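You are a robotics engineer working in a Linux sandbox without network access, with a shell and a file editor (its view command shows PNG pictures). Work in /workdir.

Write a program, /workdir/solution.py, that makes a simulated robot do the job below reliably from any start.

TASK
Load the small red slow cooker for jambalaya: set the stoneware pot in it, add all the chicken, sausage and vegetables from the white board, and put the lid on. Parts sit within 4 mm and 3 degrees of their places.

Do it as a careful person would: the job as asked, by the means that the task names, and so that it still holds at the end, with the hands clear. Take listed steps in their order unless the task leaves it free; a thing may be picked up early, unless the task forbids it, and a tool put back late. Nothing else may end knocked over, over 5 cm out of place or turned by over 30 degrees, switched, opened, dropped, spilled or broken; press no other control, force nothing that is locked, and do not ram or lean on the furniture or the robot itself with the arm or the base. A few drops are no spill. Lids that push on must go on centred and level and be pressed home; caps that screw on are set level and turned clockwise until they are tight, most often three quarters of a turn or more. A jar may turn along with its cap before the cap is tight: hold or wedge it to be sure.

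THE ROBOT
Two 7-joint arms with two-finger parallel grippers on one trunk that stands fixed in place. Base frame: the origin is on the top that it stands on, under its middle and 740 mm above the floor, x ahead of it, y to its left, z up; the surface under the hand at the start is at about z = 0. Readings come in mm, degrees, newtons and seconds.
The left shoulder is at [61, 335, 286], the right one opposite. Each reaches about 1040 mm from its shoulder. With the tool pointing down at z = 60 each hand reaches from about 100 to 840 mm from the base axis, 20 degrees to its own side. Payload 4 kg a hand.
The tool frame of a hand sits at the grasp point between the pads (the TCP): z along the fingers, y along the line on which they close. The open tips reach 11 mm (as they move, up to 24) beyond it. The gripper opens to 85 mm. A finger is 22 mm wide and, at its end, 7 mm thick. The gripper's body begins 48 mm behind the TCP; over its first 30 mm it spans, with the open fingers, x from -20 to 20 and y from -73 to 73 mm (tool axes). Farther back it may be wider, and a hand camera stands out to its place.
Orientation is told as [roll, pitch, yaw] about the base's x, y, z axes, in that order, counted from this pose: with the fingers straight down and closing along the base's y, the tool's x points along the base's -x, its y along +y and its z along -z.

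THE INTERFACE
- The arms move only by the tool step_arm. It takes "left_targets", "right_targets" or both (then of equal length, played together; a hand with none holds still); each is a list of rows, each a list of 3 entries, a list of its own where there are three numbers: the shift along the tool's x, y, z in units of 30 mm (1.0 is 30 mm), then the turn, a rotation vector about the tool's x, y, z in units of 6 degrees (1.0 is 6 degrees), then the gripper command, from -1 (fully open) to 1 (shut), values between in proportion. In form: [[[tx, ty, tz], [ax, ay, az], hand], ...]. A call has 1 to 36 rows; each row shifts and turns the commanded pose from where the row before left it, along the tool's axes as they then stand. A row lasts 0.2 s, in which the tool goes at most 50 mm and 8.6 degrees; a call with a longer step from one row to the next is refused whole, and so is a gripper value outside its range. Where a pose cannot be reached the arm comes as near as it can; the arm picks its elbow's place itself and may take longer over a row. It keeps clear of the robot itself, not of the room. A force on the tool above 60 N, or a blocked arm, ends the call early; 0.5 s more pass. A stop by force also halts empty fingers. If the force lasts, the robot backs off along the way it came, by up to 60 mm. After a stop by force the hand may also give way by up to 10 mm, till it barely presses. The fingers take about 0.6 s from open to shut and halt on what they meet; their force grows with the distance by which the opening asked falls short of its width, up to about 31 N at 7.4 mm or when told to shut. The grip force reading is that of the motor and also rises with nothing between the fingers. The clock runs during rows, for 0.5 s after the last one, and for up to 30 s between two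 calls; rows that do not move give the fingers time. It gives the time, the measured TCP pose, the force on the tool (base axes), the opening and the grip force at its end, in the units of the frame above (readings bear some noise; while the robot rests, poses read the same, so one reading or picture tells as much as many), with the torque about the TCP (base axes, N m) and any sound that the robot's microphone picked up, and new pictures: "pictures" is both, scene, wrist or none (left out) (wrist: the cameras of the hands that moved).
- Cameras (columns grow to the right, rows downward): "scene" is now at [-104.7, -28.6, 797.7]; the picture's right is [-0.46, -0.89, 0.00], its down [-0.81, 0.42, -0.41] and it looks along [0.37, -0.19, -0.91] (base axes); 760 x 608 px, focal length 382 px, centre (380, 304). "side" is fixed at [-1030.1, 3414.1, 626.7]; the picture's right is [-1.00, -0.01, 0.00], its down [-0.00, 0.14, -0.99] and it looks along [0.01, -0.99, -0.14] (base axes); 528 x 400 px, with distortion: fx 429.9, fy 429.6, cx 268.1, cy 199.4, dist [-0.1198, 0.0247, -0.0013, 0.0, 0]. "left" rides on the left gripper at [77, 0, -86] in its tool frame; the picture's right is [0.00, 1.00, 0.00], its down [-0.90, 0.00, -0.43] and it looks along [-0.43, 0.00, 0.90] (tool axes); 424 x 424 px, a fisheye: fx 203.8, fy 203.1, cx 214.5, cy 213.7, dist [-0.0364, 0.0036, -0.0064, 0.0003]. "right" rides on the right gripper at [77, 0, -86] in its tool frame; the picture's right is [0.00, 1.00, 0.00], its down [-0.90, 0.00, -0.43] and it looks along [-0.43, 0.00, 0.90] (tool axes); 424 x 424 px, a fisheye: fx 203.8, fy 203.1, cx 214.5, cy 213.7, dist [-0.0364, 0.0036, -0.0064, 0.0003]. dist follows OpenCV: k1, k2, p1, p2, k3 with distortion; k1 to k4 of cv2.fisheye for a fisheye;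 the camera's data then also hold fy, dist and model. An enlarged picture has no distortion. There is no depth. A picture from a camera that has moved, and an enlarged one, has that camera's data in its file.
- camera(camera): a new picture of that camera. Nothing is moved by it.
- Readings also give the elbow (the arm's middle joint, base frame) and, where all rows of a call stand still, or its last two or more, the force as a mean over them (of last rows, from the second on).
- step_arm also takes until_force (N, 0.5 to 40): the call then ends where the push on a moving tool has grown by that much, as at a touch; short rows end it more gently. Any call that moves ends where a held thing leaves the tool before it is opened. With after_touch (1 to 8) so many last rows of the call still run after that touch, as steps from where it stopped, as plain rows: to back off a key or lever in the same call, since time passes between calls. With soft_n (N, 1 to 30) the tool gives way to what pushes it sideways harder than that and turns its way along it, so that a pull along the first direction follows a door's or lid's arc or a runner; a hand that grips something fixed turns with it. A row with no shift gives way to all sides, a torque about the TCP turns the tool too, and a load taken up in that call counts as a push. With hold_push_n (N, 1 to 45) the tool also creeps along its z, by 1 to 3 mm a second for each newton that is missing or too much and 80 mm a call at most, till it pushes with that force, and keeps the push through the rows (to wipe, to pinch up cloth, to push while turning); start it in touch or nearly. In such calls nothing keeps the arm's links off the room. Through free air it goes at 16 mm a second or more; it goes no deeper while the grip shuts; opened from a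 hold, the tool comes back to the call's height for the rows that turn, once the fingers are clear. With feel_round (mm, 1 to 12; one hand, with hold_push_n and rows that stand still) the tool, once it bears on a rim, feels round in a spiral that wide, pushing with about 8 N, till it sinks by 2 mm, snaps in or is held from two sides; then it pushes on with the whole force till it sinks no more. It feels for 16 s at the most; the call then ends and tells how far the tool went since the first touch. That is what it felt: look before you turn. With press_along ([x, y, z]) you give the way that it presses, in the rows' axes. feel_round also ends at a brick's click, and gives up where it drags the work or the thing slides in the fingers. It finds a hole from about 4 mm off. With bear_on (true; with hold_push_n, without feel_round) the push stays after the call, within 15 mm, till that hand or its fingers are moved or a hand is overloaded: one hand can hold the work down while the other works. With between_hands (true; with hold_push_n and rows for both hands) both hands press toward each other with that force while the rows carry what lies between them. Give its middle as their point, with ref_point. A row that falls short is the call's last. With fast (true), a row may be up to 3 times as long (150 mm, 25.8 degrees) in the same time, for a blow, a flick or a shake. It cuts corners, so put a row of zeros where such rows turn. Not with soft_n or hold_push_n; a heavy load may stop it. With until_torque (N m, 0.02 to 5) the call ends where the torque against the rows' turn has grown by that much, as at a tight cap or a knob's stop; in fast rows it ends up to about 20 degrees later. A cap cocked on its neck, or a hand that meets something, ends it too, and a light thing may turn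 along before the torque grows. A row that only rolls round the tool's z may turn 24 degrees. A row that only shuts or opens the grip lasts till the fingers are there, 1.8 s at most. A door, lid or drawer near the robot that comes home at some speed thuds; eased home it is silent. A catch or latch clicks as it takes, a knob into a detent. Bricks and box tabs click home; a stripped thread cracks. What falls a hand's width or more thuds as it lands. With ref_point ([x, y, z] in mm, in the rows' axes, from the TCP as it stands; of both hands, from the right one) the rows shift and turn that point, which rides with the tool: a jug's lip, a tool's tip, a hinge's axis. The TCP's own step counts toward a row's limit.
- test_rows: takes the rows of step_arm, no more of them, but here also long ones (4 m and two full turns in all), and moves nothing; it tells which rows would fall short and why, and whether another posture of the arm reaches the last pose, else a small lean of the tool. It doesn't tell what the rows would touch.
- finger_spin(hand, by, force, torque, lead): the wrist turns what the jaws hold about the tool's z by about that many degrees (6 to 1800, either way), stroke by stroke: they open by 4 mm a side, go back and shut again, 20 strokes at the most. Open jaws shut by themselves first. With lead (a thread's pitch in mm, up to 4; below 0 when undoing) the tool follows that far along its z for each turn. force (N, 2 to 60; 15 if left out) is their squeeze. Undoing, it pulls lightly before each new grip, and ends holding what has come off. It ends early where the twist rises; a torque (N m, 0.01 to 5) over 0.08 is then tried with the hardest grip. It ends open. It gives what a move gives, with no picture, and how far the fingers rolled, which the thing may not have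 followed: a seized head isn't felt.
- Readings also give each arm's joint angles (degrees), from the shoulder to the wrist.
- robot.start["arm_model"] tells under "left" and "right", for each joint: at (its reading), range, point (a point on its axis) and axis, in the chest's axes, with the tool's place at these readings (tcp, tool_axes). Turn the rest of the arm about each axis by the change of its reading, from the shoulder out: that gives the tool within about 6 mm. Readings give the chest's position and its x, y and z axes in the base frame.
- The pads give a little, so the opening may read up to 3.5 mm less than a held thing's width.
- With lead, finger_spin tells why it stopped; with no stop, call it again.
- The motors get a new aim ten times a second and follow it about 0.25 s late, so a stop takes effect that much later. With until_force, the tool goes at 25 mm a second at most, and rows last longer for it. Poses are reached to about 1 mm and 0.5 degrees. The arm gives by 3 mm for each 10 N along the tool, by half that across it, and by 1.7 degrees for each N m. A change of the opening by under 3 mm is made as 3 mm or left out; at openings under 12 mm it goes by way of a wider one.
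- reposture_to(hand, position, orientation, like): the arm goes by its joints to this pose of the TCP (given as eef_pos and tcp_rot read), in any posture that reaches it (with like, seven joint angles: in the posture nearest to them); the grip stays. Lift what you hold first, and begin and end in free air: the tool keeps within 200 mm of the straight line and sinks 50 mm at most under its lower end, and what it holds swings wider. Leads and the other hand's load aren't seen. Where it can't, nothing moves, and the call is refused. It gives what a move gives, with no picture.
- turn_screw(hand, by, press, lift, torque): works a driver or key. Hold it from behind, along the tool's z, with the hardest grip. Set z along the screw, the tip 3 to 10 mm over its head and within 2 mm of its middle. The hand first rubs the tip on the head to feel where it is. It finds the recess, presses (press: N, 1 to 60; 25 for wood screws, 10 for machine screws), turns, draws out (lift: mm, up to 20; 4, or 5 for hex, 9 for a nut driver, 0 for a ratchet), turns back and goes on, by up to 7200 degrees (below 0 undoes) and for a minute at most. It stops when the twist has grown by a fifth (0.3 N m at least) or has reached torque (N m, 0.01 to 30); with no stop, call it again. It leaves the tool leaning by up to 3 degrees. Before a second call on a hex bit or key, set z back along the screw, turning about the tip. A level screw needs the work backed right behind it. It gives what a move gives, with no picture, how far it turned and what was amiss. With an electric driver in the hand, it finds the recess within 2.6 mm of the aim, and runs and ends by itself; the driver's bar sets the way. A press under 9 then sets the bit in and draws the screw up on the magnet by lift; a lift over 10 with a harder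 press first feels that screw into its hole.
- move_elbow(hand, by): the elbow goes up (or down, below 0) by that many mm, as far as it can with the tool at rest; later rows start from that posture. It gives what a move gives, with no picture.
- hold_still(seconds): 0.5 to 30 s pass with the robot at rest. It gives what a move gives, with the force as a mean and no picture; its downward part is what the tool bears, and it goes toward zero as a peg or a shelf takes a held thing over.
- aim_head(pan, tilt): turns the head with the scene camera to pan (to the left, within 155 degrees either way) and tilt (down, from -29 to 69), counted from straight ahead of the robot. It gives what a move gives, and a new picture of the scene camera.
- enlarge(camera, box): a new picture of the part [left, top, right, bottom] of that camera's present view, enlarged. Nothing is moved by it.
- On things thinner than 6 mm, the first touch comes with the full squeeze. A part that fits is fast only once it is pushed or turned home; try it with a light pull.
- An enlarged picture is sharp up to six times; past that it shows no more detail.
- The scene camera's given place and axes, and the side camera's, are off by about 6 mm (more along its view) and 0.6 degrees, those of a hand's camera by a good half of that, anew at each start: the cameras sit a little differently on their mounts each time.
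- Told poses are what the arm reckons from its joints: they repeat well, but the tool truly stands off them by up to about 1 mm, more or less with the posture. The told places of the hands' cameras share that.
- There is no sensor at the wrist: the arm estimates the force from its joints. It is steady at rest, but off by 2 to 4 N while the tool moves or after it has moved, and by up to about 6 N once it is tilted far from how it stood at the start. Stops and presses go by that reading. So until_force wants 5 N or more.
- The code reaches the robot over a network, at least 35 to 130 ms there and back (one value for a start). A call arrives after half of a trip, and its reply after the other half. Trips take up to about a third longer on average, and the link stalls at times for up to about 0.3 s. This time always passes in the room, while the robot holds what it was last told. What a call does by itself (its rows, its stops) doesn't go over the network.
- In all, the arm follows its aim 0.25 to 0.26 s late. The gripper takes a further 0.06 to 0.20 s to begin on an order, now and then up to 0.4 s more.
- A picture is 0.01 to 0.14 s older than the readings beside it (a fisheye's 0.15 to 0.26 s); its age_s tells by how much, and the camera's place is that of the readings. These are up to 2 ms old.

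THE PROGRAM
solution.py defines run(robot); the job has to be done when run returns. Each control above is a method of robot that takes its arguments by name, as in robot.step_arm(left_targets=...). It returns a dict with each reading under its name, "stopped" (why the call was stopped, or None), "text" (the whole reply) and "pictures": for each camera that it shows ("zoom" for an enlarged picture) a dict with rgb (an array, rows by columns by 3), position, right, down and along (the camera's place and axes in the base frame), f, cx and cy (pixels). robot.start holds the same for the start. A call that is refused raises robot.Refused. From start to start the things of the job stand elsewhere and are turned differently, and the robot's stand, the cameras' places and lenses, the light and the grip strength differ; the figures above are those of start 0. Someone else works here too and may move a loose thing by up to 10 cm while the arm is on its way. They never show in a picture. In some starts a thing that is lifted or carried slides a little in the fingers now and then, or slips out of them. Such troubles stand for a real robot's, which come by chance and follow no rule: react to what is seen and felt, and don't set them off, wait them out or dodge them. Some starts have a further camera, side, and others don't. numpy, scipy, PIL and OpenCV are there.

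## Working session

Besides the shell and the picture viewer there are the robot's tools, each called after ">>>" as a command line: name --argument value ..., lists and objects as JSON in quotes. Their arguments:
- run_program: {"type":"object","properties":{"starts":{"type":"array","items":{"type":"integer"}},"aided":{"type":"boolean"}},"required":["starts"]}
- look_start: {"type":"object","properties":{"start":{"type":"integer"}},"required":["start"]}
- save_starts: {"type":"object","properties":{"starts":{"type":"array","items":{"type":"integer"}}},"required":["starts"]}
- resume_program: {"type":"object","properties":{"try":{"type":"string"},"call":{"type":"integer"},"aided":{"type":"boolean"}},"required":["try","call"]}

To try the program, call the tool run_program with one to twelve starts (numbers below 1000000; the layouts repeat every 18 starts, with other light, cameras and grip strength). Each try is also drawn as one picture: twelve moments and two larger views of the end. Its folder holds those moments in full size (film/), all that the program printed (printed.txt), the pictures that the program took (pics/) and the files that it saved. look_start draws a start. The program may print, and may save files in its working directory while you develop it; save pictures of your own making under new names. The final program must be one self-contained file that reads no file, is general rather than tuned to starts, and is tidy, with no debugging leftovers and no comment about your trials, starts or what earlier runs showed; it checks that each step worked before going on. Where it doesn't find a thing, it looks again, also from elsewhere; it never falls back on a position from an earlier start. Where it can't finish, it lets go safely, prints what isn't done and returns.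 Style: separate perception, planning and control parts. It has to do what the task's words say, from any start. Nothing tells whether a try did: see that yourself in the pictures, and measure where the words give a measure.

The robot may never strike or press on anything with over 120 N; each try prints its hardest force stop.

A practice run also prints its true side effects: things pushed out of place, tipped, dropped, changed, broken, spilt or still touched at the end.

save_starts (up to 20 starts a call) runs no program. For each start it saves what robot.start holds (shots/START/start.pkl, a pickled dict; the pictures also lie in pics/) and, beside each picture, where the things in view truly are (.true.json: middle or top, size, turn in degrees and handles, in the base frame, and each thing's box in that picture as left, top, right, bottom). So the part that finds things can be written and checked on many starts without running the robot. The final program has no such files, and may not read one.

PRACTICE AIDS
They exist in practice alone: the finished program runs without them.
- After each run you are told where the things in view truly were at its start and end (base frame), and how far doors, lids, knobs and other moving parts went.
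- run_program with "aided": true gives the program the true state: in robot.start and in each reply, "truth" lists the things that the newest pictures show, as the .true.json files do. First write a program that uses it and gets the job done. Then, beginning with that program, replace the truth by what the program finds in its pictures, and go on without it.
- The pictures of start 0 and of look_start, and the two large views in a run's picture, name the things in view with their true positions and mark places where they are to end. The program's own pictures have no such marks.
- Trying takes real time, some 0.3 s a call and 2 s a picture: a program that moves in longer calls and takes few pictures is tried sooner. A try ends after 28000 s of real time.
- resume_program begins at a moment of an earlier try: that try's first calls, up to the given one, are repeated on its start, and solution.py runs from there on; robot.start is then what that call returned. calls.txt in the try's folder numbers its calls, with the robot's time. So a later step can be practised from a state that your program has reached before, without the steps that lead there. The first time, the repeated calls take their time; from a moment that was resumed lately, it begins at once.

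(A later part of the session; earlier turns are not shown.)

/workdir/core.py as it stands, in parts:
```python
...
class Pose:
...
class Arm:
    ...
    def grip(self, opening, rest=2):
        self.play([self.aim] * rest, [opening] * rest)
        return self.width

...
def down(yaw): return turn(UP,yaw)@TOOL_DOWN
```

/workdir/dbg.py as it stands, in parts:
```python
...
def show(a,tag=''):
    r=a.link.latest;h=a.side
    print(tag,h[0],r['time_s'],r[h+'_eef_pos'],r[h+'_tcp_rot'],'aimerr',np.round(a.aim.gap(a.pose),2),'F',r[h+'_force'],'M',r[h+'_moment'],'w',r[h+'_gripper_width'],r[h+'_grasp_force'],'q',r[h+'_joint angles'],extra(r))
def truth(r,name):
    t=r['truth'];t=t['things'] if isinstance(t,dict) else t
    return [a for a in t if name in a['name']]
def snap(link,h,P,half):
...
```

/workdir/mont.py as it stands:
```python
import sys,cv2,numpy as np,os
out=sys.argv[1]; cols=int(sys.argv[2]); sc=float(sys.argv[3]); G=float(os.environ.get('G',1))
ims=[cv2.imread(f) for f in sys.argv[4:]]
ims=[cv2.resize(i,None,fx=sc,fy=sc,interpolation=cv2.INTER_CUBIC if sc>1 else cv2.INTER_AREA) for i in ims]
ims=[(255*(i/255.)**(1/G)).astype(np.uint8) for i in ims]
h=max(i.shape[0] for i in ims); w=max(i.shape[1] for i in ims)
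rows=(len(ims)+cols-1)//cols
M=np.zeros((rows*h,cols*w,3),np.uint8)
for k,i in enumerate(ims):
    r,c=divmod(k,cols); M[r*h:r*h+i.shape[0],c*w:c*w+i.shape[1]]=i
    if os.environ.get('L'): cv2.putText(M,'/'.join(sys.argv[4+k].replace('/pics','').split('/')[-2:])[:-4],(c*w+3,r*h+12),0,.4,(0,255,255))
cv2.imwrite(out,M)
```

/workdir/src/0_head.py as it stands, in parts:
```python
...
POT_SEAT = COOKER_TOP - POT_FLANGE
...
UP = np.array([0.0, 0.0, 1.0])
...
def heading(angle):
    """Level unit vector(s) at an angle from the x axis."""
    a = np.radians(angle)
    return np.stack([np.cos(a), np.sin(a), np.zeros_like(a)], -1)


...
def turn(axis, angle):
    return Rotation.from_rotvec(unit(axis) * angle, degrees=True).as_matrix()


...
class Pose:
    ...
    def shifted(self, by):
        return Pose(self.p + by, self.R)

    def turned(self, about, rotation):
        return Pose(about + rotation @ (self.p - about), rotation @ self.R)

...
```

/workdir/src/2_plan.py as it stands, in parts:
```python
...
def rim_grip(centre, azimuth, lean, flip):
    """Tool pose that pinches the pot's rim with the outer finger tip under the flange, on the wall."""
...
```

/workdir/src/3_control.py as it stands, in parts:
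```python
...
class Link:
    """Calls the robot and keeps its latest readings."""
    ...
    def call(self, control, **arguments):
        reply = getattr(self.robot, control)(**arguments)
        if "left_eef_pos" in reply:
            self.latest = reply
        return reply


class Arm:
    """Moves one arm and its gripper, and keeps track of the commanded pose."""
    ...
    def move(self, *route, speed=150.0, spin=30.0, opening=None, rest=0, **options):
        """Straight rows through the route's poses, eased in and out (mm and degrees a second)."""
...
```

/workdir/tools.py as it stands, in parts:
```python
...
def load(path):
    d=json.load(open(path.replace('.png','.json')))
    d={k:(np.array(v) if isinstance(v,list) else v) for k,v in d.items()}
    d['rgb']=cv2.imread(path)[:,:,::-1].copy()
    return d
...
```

View /workdir/v/a.png

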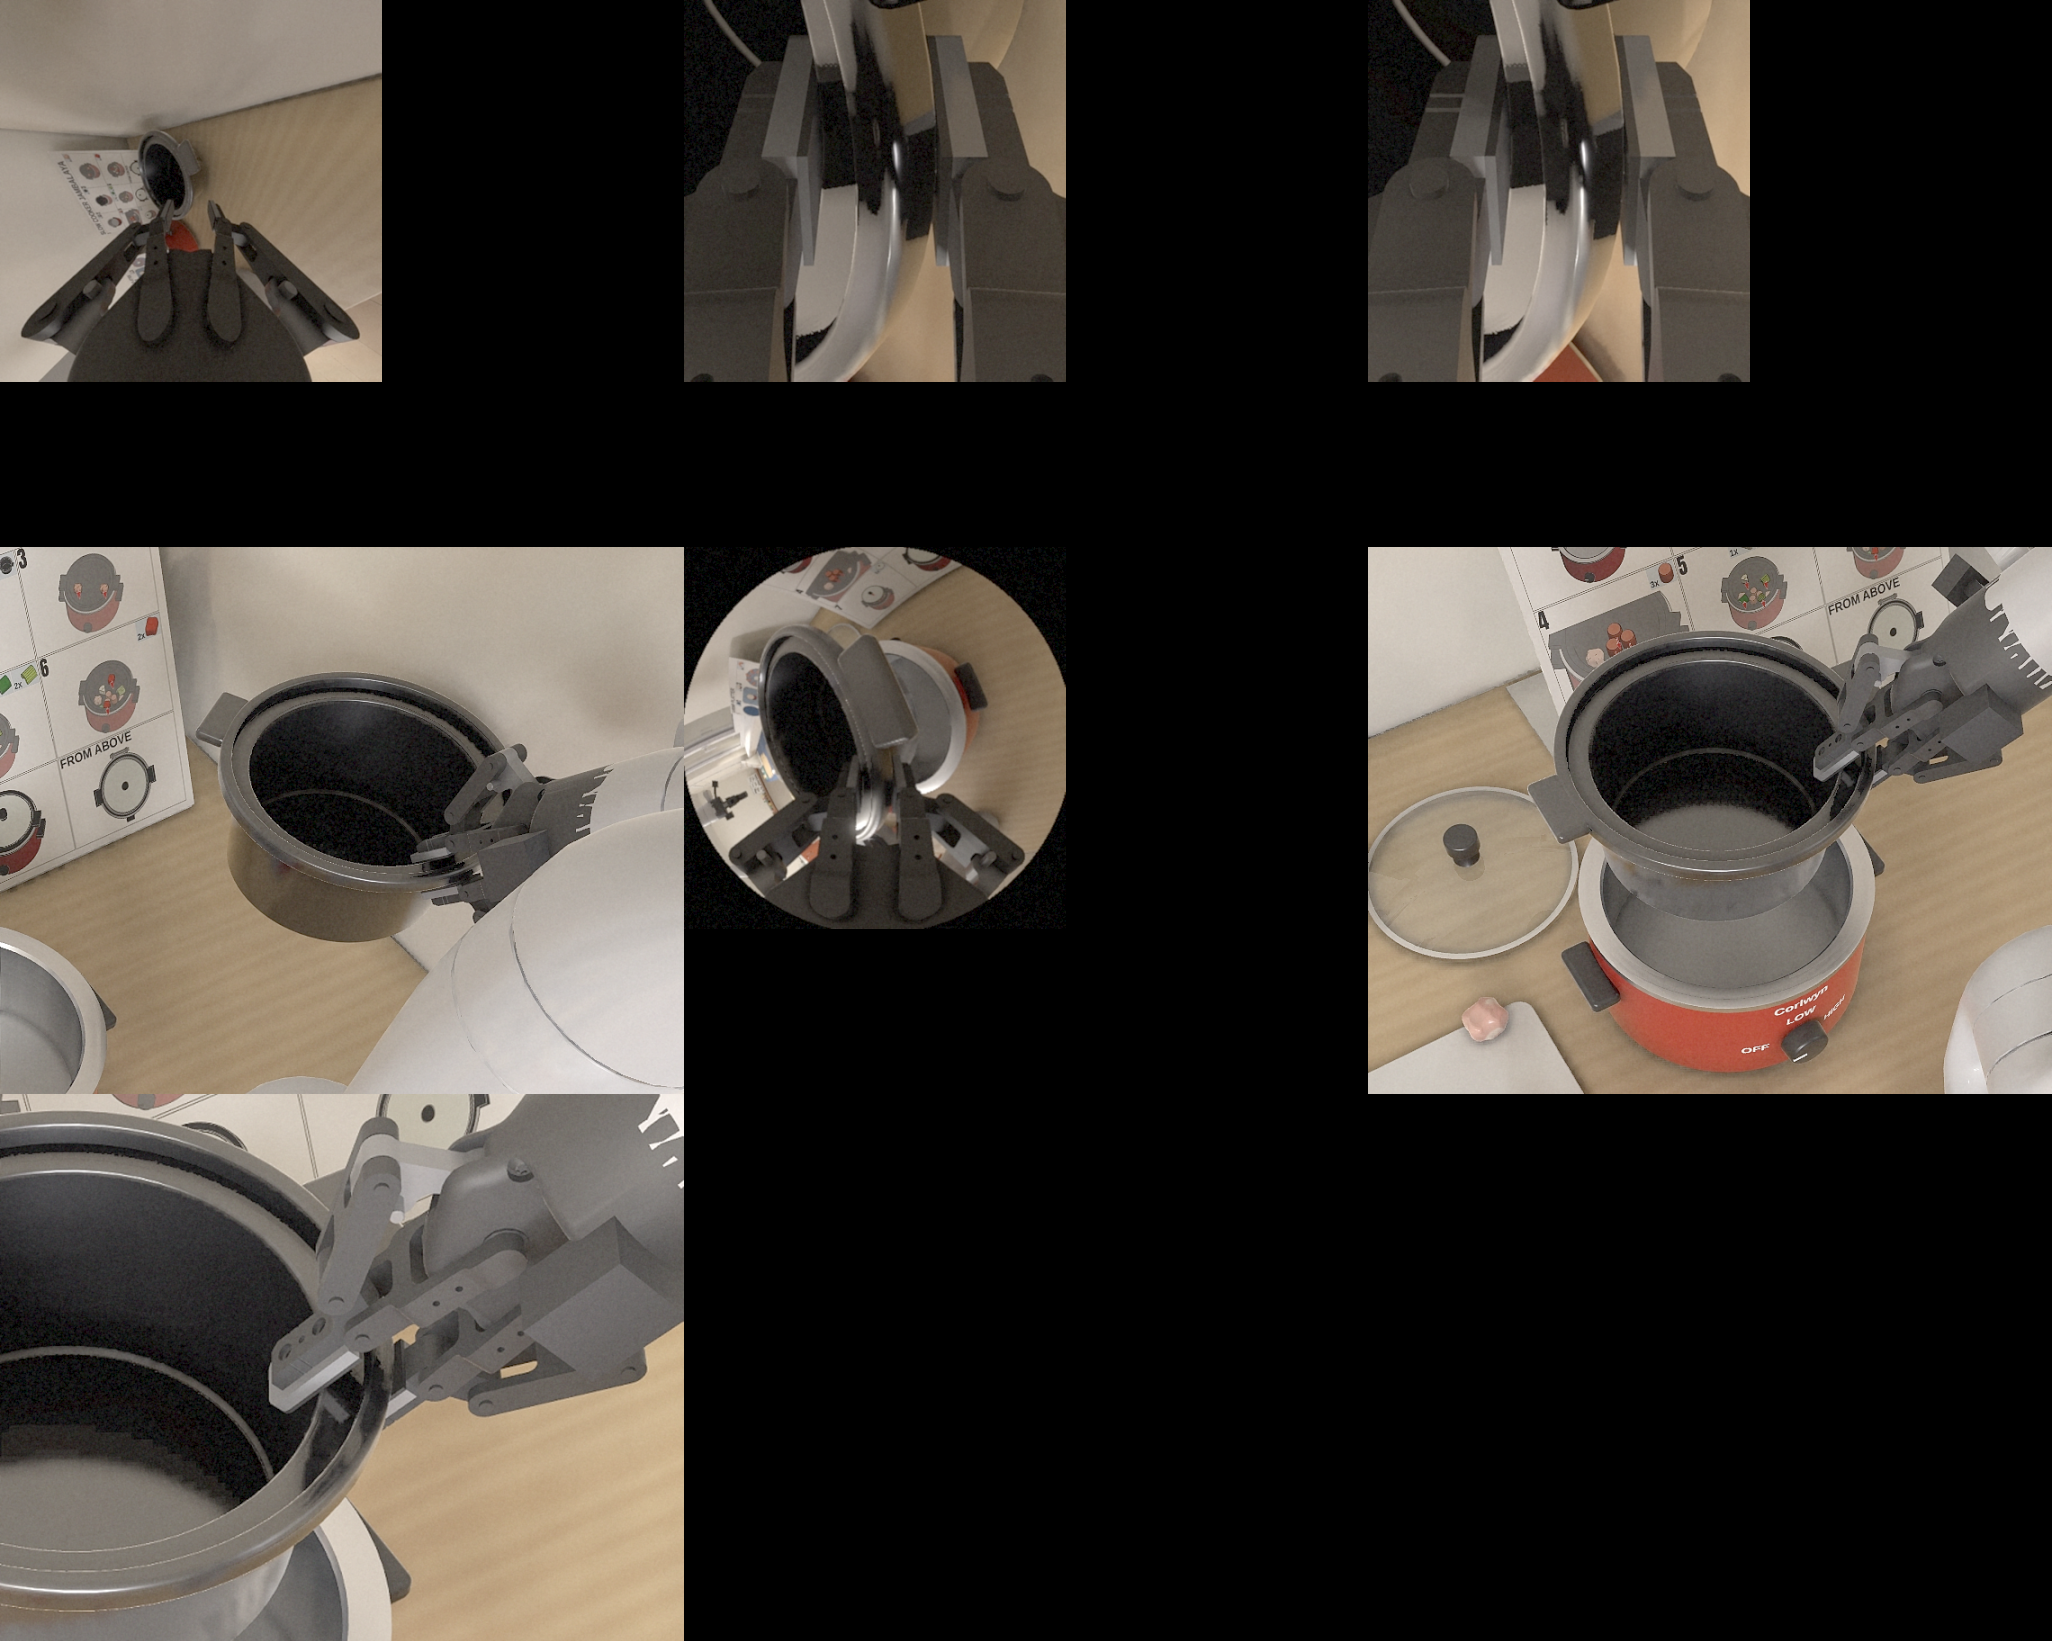

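```bash
cd /workdir; tail -6 runs/006_start5/calls.txt; cat >> dbg.py <<'E'
def resumed(robot,s):
    import pickle
    S=pickle.load(open(f'/workdir/shots/{s}/start.pkl','rb'))
    print('resume keys',[k for k in robot.start if k in('arm_model','pictures','chest axes')], list(robot.start.get('pictures',{})))
    robot.start.setdefault('arm_model',S['arm_model'])
    if 'scene' not in robot.start.get('pictures',{}): robot.start['pictures']=S['pictures']
def potp(r,tag='',name='pot'):
    for t in truth(r,name): print('     ',tag,t['name'],t['centre'],t.get('yaw'),t.get('tilt'),t.get('handles'))
E
cat src/0_head.py src/2_plan.py src/3_control.py dbg.py > core.py
cat > exp.py <<'E'
def run(robot):
    resumed(robot,5)
    link=Link(robot);L,R=Arm(link,'left'),Arm(link,'right');R.opening=0
    k=np.array([362,-290,0.]);az=238;lean=40
    R.aim=rim_grip(k+UP*(POT_SEAT+25+90),az,lean,1)[0];show(R)
    R.move(R.aim.shifted(np.array([-2,2,-80])),speed=60);show(R,'low');potp(snap(link,'scene',k+150*UP,64))
    print(R.move(R.aim.shifted(-UP*30),speed=10,until_force=8));show(R,'touch');potp(snap(link,'scene',k+150*UP,64))
    R.move(R.aim.shifted(UP*3),speed=10);show(R,'back');
    out=heading(az);ax=np.cross(out,UP)
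    piv=R.aim.p+R.aim.R[:,2]*24
    for i in range(4):
        R.move(R.aim.turned(piv,turn(ax,2)),spin=4,rest=2);show(R,'tilt');potp(link.call('camera',camera='right'))
    snap(link,'scene',k+150*UP,64)
    across=R.aim.R[:,1]
    R.move(R.aim.shifted(-across*6),opening=33,speed=10,rest=2);show(R,'open');potp(snap(link,'scene',k+150*UP,64))
    R.move(R.aim.shifted(-across*6),opening=45,speed=10,rest=2);show(R,'open');potp(snap(link,'right',R.aim.p,50))
    for i in range(5):
        R.move(R.aim.shifted(out*5),speed=10);show(R,'out');potp(snap(link,'right',R.aim.p,50))
    R.move(R.aim.shifted(-R.aim.R[:,2]*60),speed=60);show(R,'away');potp(snap(link,'scene',k+150*UP,64))
E
cat core.py exp.py > solution.py
```

```text
25 49.2 s step_arm
26 49.2 s enlarge
27 54.8 s step_arm
28 54.9 s camera
29 55.0 s enlarge
30 55.1 s enlarge
```

>>> resume_program --try "006_start5" --call 27 --aided true

```text
start 5: the program ran to its end; ended at 83 s after 30 calls; force stops 0; side effects: none; picture: runs/007_start5/film.png
truly, at the start (base frame, mm): small red slow cooker middle [354.0, -290.0, 59.0], turned -90.0 degrees; black stoneware pot middle [315.0, -614.0, 48.0], turned 31.0 degrees; chicken piece middle [57.0, 84.0, 12.0], turned -43.0 degrees; chicken piece middle [391.0, -87.0, 20.0], turned 104.0 degrees; tomato chunk middle [126.0, -92.0, 10.0], turned -82.0 degrees; tomato chunk middle [221.0, 86.0, 18.0], turned 12.0 degrees; celery piece middle [351.0, 103.0, 17.0], turned -122.0 degrees; celery piece middle [471.0, 21.0, 9.0], turned -62.0 degrees; bell pepper piece middle [233.0, 154.0, 14.0], turned -68.0 degrees; onion wedge middle [282.0, -71.0, 18.0], turned 55.0 degrees; sausage piece middle [114.0, -192.0, 12.0], turned 169.0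 degrees; sausage piece middle [444.0, 96.0, 12.0], turned 12.0 degrees; sausage piece middle [52.0, -83.0, 12.0], turned -147.0 degrees; small glass lid middle [548.0, -142.0, 26.0], turned -95.0 degrees; small cooker dial middle [226.0, -289.0, 49.0], turned to 0.0 degrees (shut 0.0, open 180.0); white cutting board middle [306.0, -2.0, 4.0], turned -90.0 degrees
truly, at the end (base frame, mm): small red slow cooker middle [356.0, -290.0, 59.0], turned -90.0 degrees; black stoneware pot middle [351.0, -288.0, 84.0], turned 90.0 degrees; chicken piece middle [57.0, 84.0, 12.0], turned -43.0 degrees; chicken piece middle [391.0, -87.0, 20.0], turned 104.0 degrees; tomato chunk middle [126.0, -92.0, 10.0], turned -82.0 degrees; tomato chunk middle [221.0, 86.0, 18.0], turned 12.0 degrees; celery piece middle [351.0, 103.0, 17.0], turned -122.0 degrees; celery piece middle [471.0, 21.0, 9.0], turned -62.0 degrees; bell pepper piece middle [233.0, 154.0, 14.0], turned -68.0 degrees; onion wedge middle [282.0, -71.0, 18.0], turned 55.0 degrees; sausage piece middle [114.0, -192.0, 12.0], turned 169.0 degrees; sausage piece middle [444.0, 96.0, 12.0], turned 12.0 degrees; sausage piece middle [52.0, -83.0, 12.0], turned -147.0 degrees; small glass lid middle [548.0, -142.0, 26.0], turned -95.0 degrees; small cooker dial middle [227.0, -291.0, 49.0], turned to 0.0 degrees (shut 0.0, open 180.0); cooked shrimp middle [372.0, 286.0, 16.0], turned 6.0 degrees
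truly, parts that move: small cooker dial turns from 0 (shut) to 180 (open) degrees: 0 at the start, 0 to 0 on the way, 0 at the end
.6] [-33.4, -0.3, 149.5] aimerr [1.5 0.7] F [-6.0, -3.3, -7.5] M [-0.42, -0.17, 0.31] w 19.5 33.6 q [-93.4, 24.4, -56.4, 137.9, -22.5, 35.5, 27.3] 
       black stoneware pot [353.0, -289.0, 109.0] 90.0 5 [[357.0, -403.0, 160.0], [355.0, -168.0, 142.0]]
open r 70.8 [310.0, -362.5, 156.6] [-32.5, -0.3, 148.9] aimerr [1.1 0.4] F [-4.4, -4.4, -4.1] M [0.03, -0.36, 0.1] w 34.6 3.5 q [-92.1, 23.0, -56.7, 138.0, -23.5, 35.1, 25.8] 
       black stoneware pot [353.0, -289.0, 97.0] 91.0 8 [[358.0, -401.0, 154.0], [353.0, -167.0, 124.0]]
open r 73.5 [312.3, -358.4, 159.5] [-32.5, -0.3, 148.9] aimerr [0.9 0.4] F [-3.9, -4.3, -4.7] M [0.07, -0.34, 0.16] w 46.1 3.2 q [-91.9, 22.3, -57.4, 137.9, -24.3, 35.3, 25.4] 
       black stoneware pot [352.0, -289.0, 97.0] 91.0 8 [[358.0, -401.0, 152.0], [354.0, -166.0, 125.0]]
out r 75.0 [310.3, -361.5, 159.5] [-32.6, -0.2, 148.9] aimerr [1.9 0.3] F [-1.2, -2.0, -5.3] M [0.06, -0.27, 0.2] w 45.4 1.6 q [-92.6, 22.4, -57.2, 137.8, -24.0, 35.7, 26.0] 
       black stoneware pot [350.0, -291.0, 97.0] 91.0 8 [[356.0, -404.0, 152.0], [351.0, -169.0, 127.0]]
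out r 76.4 [307.4, -366.3, 159.3] [-32.6, -0.2, 148.9] aimerr [1.5 0.3] F [-1.1, -2.0, -5.9] M [0.07, -0.31, 0.18] w 45.4 1.9 q [-93.5, 22.5, -56.8, 137.6, -23.4, 36.4, 26.6] 
       black stoneware pot [351.0, -290.0, 94.0] 91.0 6 [[355.0, -404.0, 146.0], [351.0, -169.0, 125.0]]
out r 77.9 [304.7, -370.9, 159.0] [-32.5, -0.2, 148.9] aimerr [1.5 0.4] F [-1.1, -1.7, -5.4] M [0.1, -0.18, 0.26] w 45.4 1.8 q [-94.3, 22.5, -56.4, 137.3, -22.9, 37.1, 27.1] 
       black stoneware pot [351.0, -290.0, 90.0] 91.0 4 [[353.0, -404.0, 140.0], [351.0, -169.0, 125.0]]
out r 79.3 [302.4, -375.1, 160.4] [-32.5, -0.3, 148.9] aimerr [1.5 0.4] F [0.3, -0.1, -0.9] M [0.08, -0.1, 0.22] w 45.1 0.0 q [-95.2, 22.3, -56.2, 136.9, -22.4, 38.2, 27.6] 
       black stoneware pot [351.0, -288.0, 84.0] 90.0 0 [[350.0, -406.0, 127.0], [351.0, -170.0, 127.0]]
out r 80.8 [300.2, -379.0, 160.3] [-32.5, -0.3, 148.9] aimerr [2.  0.4] F [0.6, 0.2, -0.9] M [0.06, -0.13, 0.21] w 45.1 0.0 q [-95.9, 22.4, -55.8, 136.7, -22.0, 38.7, 28.1] 
       black stoneware pot [351.0, -288.0, 84.0] 90.0 0 [[350.0, -406.0, 127.0], [351.0, -170.0, 127.0]]
away r 82.8 [283.5, -406.6, 211.1] [-32.5, -0.3, 148.8] aimerr [2.1 0.5] F [-0.9, -1.0, -1.2] M [0.08, -0.24, -0.02] w 45.1 0.0 q [-108.2, 13.5, -57.9, 129.8, -23.1, 56.5, 33.7] 
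       black stoneware pot [351.0, -288.0, 84.0] 90.0 0 [[350.0, -406.0, 127.0], [351.0, -170.0, 127.0]]
```

```bash
cd /workdir; head -14 runs/007_start5/printed.txt | cut -c1-200; cat > exp.py <<'E'
def run(robot):
    resumed(robot,5)
    link=Link(robot);L,R=Arm(link,'left'),Arm(link,'right');R.opening=0
    k=np.array([362,-290,0.]);az=238;lean=40
    R.aim=rim_grip(k+UP*(POT_SEAT+25+90),az,lean,1)[0];show(R)
    k=np.array([346,-290,0.])
    R.move(R.aim.shifted(np.array([-18,2,0])),R.aim.shifted(np.array([-18,2,-80])),speed=60);show(R,'low');potp(link.call('camera',camera='right'))
    print(R.move(R.aim.shifted(-UP*30),speed=10,until_force=8));show(R,'touch');potp(link.call('camera',camera='right'))
    R.move(R.aim.shifted(UP*3),speed=10);show(R,'back');
    out=heading(az);ax=np.cross(out,UP)
    piv=R.aim.p+R.aim.R[:,2]*24
    for i in range(3):
        R.move(R.aim.turned(piv,turn(ax,2.5)),spin=4,rest=2);show(R,'tilt');potp(link.call('camera',camera='right'))
    across=R.aim.R[:,1]
    R.move(R.aim.shifted(-across*6),opening=33,speed=10,rest=2);show(R,'open');potp(link.call('camera',camera='right'))
    for i in range(5):
        R.move(R.aim.shifted(out*5),speed=10);show(R,'out');potp(link.call('camera',camera='right'))
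    R.move(R.aim.shifted(-R.aim.R[:,2]*60),speed=60);show(R,'away');potp(link.call('camera',camera='right'))
    # lug pinch, push about
    g=Pose(k+heading(270)*106+UP*(POT_SEAT+100),down(180))
    R.move(R.aim.shifted(UP*60),g.shifted(UP*100),opening=65);show(R,'above')
    R.move(g,speed=60);R.grip(0,3);show(R,'lug')
    for d in ([0,7,0],[0,-7,0],[0,0,0]):
        R.move(g.shifted(np.array(d)),speed=10,rest=2);show(R,'push');r=link.call('camera',camera='right');potp(r);potp(r,name='slow')
    for a in (4,-4,0):
        R.move(g.turned(k,turn(UP,a)),speed=10,rest=2);show(R,'turn');r=link.call('camera',camera='right');potp(r);potp(r,name='slow')
    R.grip(65);R.move(g.shifted(UP*100));r=link.call('camera',camera='right');potp(r);potp(r,name='slow')
    R.move(Pose(k+[77-154,0,330],down(180)));snap(link,'right',k+UP*130,90)
    R.move(Pose(k+[77-154+100,0,330],down(180)));snap(link,'right',k+UP*130,90)
    snap(link,'scene',k+UP*130,64)
E
cat core.py exp.py > solution.py
```

```text
resume keys ['chest axes', 'pictures', 'arm_model'] []
 r 54.8 [311.9, -371.5, 235.7] [-40.0, 0.0, 147.9] aimerr [0.7 0.1] F [-1.4, -0.2, -10.5] M [-0.76, 0.03, 0.01] w 19.5 33.8 q [-113.6, 17.2, -69.3, 130.1, -28.1, 56.1, 30.2] 
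low r 57.2 [305.8, -368.4, 156.7] [-40.5, -0.3, 148.9] aimerr [3.7 1.1] F [-8.4, -2.0, -6.2] M [-0.49, 0.24, 0.82] w 19.5 33.7 q [-98.7, 31.5, -57.1, 137.6, -22.9, 36.2, 32.3] 
       black stoneware pot [357.0, -287.0, 123.0] 90.0 2 [[356.0, -406.0, 161.0], [356.0, -170.0, 169.0]]
stopped in row 6 (right hand): the force on the tool changed by as much as was asked; the commanded pose now lies on the row's line, as far along as the tool got
touch r 59.1 [305.0, -369.5, 148.5] [-40.8, -0.1, 149.2] aimerr [0. 0.] F [-4.3, -2.9, -7.8] M [-0.64, 0.13, 0.43] w 19.5 33.6 q [-97.8, 33.3, -55.9, 138.2, -22.3, 34.3, 33.3] stopped in row 6 (right 
       black stoneware pot [355.0, -287.0, 115.0] 90.0 2 [[355.0, -407.0, 153.0], [354.0, -171.0, 161.0]]
back r 60.4 [304.8, -368.9, 150.9] [-40.3, -0.3, 149.3] aimerr [0.9 0.6] F [-3.6, -2.2, -9.9] M [-0.86, 0.36, 0.41] w 19.5 33.6 q [-97.6, 32.4, -56.1, 138.0, -22.4, 35.0, 32.7] 
tilt r 62.2 [305.1, -368.2, 152.8] [-38.9, -0.2, 149.2] aimerr [1.1 0.1] F [-4.5, -3.3, -8.1] M [-0.51, 0.08, 0.43] w 19.5 33.9 q [-97.2, 30.5, -56.5, 138.0, -22.7, 35.2, 31.7] 
       black stoneware pot [355.0, -287.0, 116.0] 90.0 0 [[355.0, -406.0, 158.0], [355.0, -170.0, 159.0]]
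tilt r 64.1 [305.5, -367.9, 152.9] [-36.9, 0.0, 149.3] aimerr [0.6 0.2] F [-5.3, -3.9, -7.5] M [-0.51, 0.0, 0.44] w 19.5 33.9 q [-96.1, 28.4, -56.6, 138.2, -22.8, 34.9, 30.5] 
       black stoneware pot [355.0, -288.0, 113.0] 90.0 2 [[356.0, -405.0, 158.0], [355.0, -169.0, 152.0]]
tilt r 65.9 [305.5, -366.7, 154.1] [-35.1, -0.3, 149.4] aimerr [1.6 0.4] F [-5.6, -3.7, -7.4] M [-0.34, -0.15, 0.41] w 19.5 33.2 q [-94.7, 26.2, -56.5, 138.0, -22.7, 35.3, 28.8] 
       black stoneware pot [354.0, -288.0, 111.0] 90.0 4 [[356.0, -404.0, 159.0], [355.0, -168.0, 148.0]]
```

>>> resume_program --try "006_start5" --call 27 --aided true

```text
start 5: the program ran to its end; ended at 108 s after 48 calls; force stops 0; side effects: none; picture: runs/008_start5/film.png
truly, at the start (base frame, mm): small red slow cooker middle [354.0, -290.0, 59.0], turned -90.0 degrees; black stoneware pot middle [315.0, -614.0, 48.0], turned 31.0 degrees; chicken piece middle [57.0, 84.0, 12.0], turned -43.0 degrees; chicken piece middle [391.0, -87.0, 20.0], turned 104.0 degrees; tomato chunk middle [126.0, -92.0, 10.0], turned -82.0 degrees; tomato chunk middle [221.0, 86.0, 18.0], turned 12.0 degrees; celery piece middle [351.0, 103.0, 17.0], turned -122.0 degrees; celery piece middle [471.0, 21.0, 9.0], turned -62.0 degrees; bell pepper piece middle [233.0, 154.0, 14.0], turned -68.0 degrees; onion wedge middle [282.0, -71.0, 18.0], turned 55.0 degrees; sausage piece middle [114.0, -192.0, 12.0], turned 169.0 degrees; sausage piece middle [444.0, 96.0, 12.0], turned 12.0 degrees; sausage piece middle [52.0, -83.0, 12.0], turned -147.0 degrees; small glass lid middle [548.0, -142.0, 26.0], turned -95.0 degrees; small cooker dial middle [226.0, -289.0, 49.0], turned to 0.0 degrees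 (shut 0.0, open 180.0); white cutting board middle [306.0, -2.0, 4.0], turned -90.0 degrees
truly, at the end (base frame, mm): small red slow cooker middle [354.0, -290.0, 59.0], turned -91.0 degrees; black stoneware pot middle [345.0, -289.0, 84.0], turned 88.0 degrees; chicken piece middle [57.0, 84.0, 12.0], turned -43.0 degrees; chicken piece middle [391.0, -87.0, 20.0], turned 104.0 degrees; tomato chunk middle [126.0, -92.0, 10.0], turned -82.0 degrees; tomato chunk middle [221.0, 86.0, 18.0], turned 12.0 degrees; celery piece middle [351.0, 103.0, 17.0], turned -122.0 degrees; celery piece middle [471.0, 21.0, 9.0], turned -62.0 degrees; bell pepper piece middle [233.0, 154.0, 14.0], turned -68.0 degrees; onion wedge middle [282.0, -71.0, 18.0], turned 55.0 degrees; sausage piece middle [114.0, -192.0, 12.0], turned 169.0 degrees; sausage piece middle [444.0, 96.0, 12.0], turned 12.0 degrees; sausage piece middle [52.0, -83.0, 12.0], turned -147.0 degrees; small glass lid middle [548.0, -142.0, 26.0], turned -95.0 degrees; small cooker dial middle [225.0, -289.0, 49.0], turned to 0.0 degrees (shut 0.0, open 180.0); cooked shrimp middle [372.0, 286.0, 16.0], turned 6.0 degrees
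truly, parts that move: small cooker dial turns from 0 (shut) to 180 (open) degrees: 0 at the start, 0 to 0 on the way, 0 at the end
0.2] M [-0.28, -0.24, 0.02] w 65.3 0.1 q [-73.8, 11.8, -69.5, 115.9, 12.5, 60.5, -1.5] 
lug r 86.5 [347.3, -394.8, 136.2] [-0.2, 0.1, 179.9] aimerr [1.8 0.2] F [-1.2, 0.9, 0.5] M [-0.15, -0.17, 0.23] w 43.2 33.7 q [-56.7, 23.7, -55.9, 126.9, 29.0, 43.0, -19.0] 
push r 88.5 [348.9, -390.6, 136.4] [-0.3, 0.1, -179.8] aimerr [3.3 0.4] F [-0.1, -7.8, 0.1] M [-0.03, -0.28, 0.19] w 43.2 33.6 q [-56.0, 23.8, -55.9, 126.8, 28.8, 43.0, -19.3] 
       black stoneware pot [345.0, -286.0, 84.0] 89.0 0 [[343.0, -404.0, 127.0], [346.0, -168.0, 127.0]]
       small red slow cooker [354.0, -290.0, 59.0] -91.0 0 None
push r 91.1 [348.4, -399.1, 136.4] [-0.7, 0.0, -179.7] aimerr [4.6 0.8] F [-1.4, 5.0, 4.2] M [0.17, -0.23, 0.07] w 43.2 33.0 q [-57.9, 24.2, -56.0, 126.4, 28.6, 43.3, -17.1] 
       black stoneware pot [344.0, -294.0, 84.0] 89.0 0 [[342.0, -412.0, 127.0], [346.0, -176.0, 127.0]]
       small red slow cooker [354.0, -290.0, 59.0] -91.0 0 None
push r 93.2 [348.4, -395.7, 136.5] [-0.6, 0.0, -179.8] aimerr [2.5 0.6] F [-0.6, -3.9, 3.7] M [0.26, -0.27, 0.18] w 43.2 33.9 q [-57.1, 24.0, -55.9, 126.5, 28.5, 43.2, -17.8] 
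       black stoneware pot [344.0, -291.0, 84.0] 89.0 0 [[343.0, -409.0, 127.0], [346.0, -173.0, 127.0]]
       small red slow cooker [354.0, -290.0, 59.0] -91.0 0 None
turn r 95.2 [354.8, -393.7, 136.6] [-0.7, 0.2, -176.4] aimerr [2.5 0.8] F [-1.4, -0.8, 4.1] M [0.33, -0.31, -0.15] w 43.2 33.1 q [-56.6, 24.9, -56.3, 125.7, 29.4, 43.7, -15.7] 
       black stoneware pot [345.0, -289.0, 84.0] 92.0 0 [[350.0, -407.0, 127.0], [341.0, -171.0, 127.0]]
       small red slow cooker [354.0, -290.0, 59.0] -91.0 0 None
turn r 98.1 [341.4, -393.6, 136.7] [-0.7, 0.0, 176.6] aimerr [3.6 0.9] F [-0.4, 0.1, 3.6] M [0.47, -0.32, 0.25] w 43.2 33.2 q [-57.0, 22.5, -55.0, 127.7, 26.8, 42.2, -19.8] 
       black stoneware pot [344.0, -288.0, 84.0] 86.0 0 [[335.0, -406.0, 127.0], [353.0, -171.0, 127.0]]
       small red slow cooker [354.0, -290.0, 59.0] -91.0 0 None
turn r 100.2 [347.6, -394.1, 136.7] [-0.8, 0.1, 179.5] aimerr [2.6 0.9] F [-1.3, 0.0, 4.6] M [0.33, -0.18, -0.05] w 43.2 33.0 q [-56.9, 23.5, -55.4, 126.8, 27.7, 42.7, -17.7] 
       black stoneware pot [345.0, -289.0, 84.0] 88.0 0 [[342.0, -407.0, 127.0], [348.0, -171.0, 127.0]]
       small red slow cooker [354.0, -290.0, 59.0] -91.0 0 None
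       black stoneware pot [345.0, -289.0, 84.0] 88.0 0 [[342.0, -407.0, 127.0], [348.0, -171.0, 127.0]]
       small red slow cooker [354.0, -290.0, 59.0] -91.0 0 None
```

```bash
cd /workdir; head -28 runs/008_start5/printed.txt | cut -c1-150;  G=1.7 python3 mont.py v/a.png 3 1 $(ls runs/008_start5/pics/*zoom.png | tail -3)
```

```text
resume keys ['chest axes', 'pictures', 'arm_model'] []
 r 54.8 [311.9, -371.5, 235.7] [-40.0, 0.0, 147.9] aimerr [0.7 0.1] F [-1.4, -0.2, -10.5] M [-0.76, 0.03, 0.01] w 19.5 33.8 q [-113.6, 17.2, -69.3, 13
low r 57.8 [293.4, -369.3, 156.0] [-40.1, 0.0, 147.9] aimerr [0.2 0.1] F [-0.3, -1.0, -9.7] M [-0.64, 0.17, 0.22] w 19.5 33.7 q [-102.0, 30.5, -57.7, 
       black stoneware pot [346.0, -290.0, 121.0] 88.0 1 [[343.0, -408.0, 161.0], [350.0, -173.0, 166.0]]
stopped in row 8 (right hand): the force on the tool changed by as much as was asked; the commanded pose now lies on the row's line, as far along as t
touch r 60.1 [292.5, -369.8, 145.6] [-40.0, 0.0, 147.9] aimerr [0. 0.] F [-1.3, -0.8, -7.9] M [-0.68, 0.0, 0.2] w 19.5 33.0 q [-100.4, 32.4, -55.9, 14
       black stoneware pot [345.0, -290.0, 111.0] 88.0 1 [[342.0, -409.0, 150.0], [348.0, -173.0, 156.0]]
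back r 61.4 [293.6, -368.9, 148.6] [-40.1, -0.1, 147.9] aimerr [1.4 0.1] F [-1.3, -0.5, -10.8] M [-0.65, -0.06, 0.11] w 19.5 33.1 q [-100.6, 31.8, -56
tilt r 63.4 [294.0, -368.4, 149.1] [-37.7, -0.1, 148.1] aimerr [1.3 0.3] F [-1.2, -0.7, -11.5] M [-0.55, -0.1, 0.08] w 19.5 33.5 q [-99.1, 29.2, -56.5
       black stoneware pot [346.0, -289.0, 111.0] 89.0 1 [[344.0, -407.0, 154.0], [349.0, -171.0, 152.0]]
tilt r 65.4 [294.6, -368.0, 150.4] [-35.2, 0.1, 148.0] aimerr [1.4 0.2] F [-0.7, -0.7, -11.4] M [-0.56, 0.01, 0.03] w 19.5 33.6 q [-97.9, 26.2, -57.0,
       black stoneware pot [346.0, -291.0, 107.0] 88.0 3 [[344.0, -406.0, 156.0], [351.0, -171.0, 144.0]]
tilt r 67.5 [294.7, -366.8, 150.7] [-32.8, 0.0, 148.3] aimerr [1.2 0.5] F [-1.1, -0.8, -11.1] M [-0.54, 0.04, -0.03] w 19.5 33.4 q [-96.0, 23.6, -56.9
       black stoneware pot [344.0, -291.0, 104.0] 89.0 6 [[345.0, -405.0, 156.0], [349.0, -170.0, 136.0]]
open r 69.9 [297.4, -364.7, 153.2] [-32.7, 0.1, 148.3] aimerr [1.7 0.5] F [-3.1, -5.8, -5.7] M [-0.01, -0.31, -0.01] w 34.6 3.1 q [-95.7, 22.9, -57.4,
       black stoneware pot [348.0, -286.0, 91.0] 89.0 5 [[348.0, -401.0, 141.0], [353.0, -165.0, 126.0]]
out r 71.4 [295.6, -366.3, 152.4] [-32.8, 0.0, 148.3] aimerr [2.5 0.5] F [-1.1, -2.8, -5.8] M [0.04, -0.22, 0.03] w 33.6 1.8 q [-96.1, 23.2, -57.1, 13
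       black stoneware pot [346.0, -287.0, 91.0] 89.0 5 [[346.0, -402.0, 141.0], [351.0, -167.0, 126.0]]
out r 72.9 [293.2, -370.5, 153.1] [-32.8, 0.0, 148.3] aimerr [2.5 0.5] F [-0.5, -1.9, -3.6] M [-0.08, -0.09, 0.1] w 33.6 0.9 q [-97.0, 23.1, -56.8, 13
       black stoneware pot [346.0, -287.0, 88.0] 89.0 3 [[346.0, -403.0, 136.0], [350.0, -167.0, 126.0]]
out r 74.3 [290.4, -374.5, 152.8] [-32.8, 0.0, 148.3] aimerr [2.6 0.5] F [-0.5, -0.8, -4.4] M [-0.09, -0.2, -0.04] w 33.6 0.8 q [-97.8, 23.2, -56.4, 1
       black stoneware pot [346.0, -288.0, 87.0] 89.0 2 [[344.0, -405.0, 132.0], [349.0, -169.0, 126.0]]
out r 75.8 [287.6, -378.8, 153.1] [-32.9, 0.0, 148.2] aimerr [2.3 0.5] F [-0.3, -0.8, -0.1] M [0.04, -0.15, 0.01] w 33.3 0.1 q [-98.7, 23.3, -56.1, 13
       black stoneware pot [344.0, -290.0, 84.0] 89.0 0 [[342.0, -408.0, 127.0], [346.0, -172.0, 127.0]]
out r 77.2 [285.2, -383.5, 153.4] [-32.8, 0.0, 148.3] aimerr [2.2 0.5] F [-0.1, -0.3, -1.2] M [0.08, -0.11, 0.04] w 33.3 0.2 q [-99.4, 23.3, -55.7, 13
       black stoneware pot [344.0, -290.0, 84.0] 89.0 0 [[342.0, -408.0, 127.0], [346.0, -172.0, 127.0]]
away r 79.3 [268.1, -410.7, 204.0] [-32.7, 0.0, 148.2] aimerr [2.3 0.4] F [0.0, 0.2, -1.2] M [0.06, -0.14, 0.05] w 33.3 0.1 q [-112.1, 14.0, -58.1, 13
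       black stoneware pot [344.0, -290.0, 84.0] 89.0 0 [[342.0, -408.0, 127.0], [346.0, -172.0, 127.0]]
```

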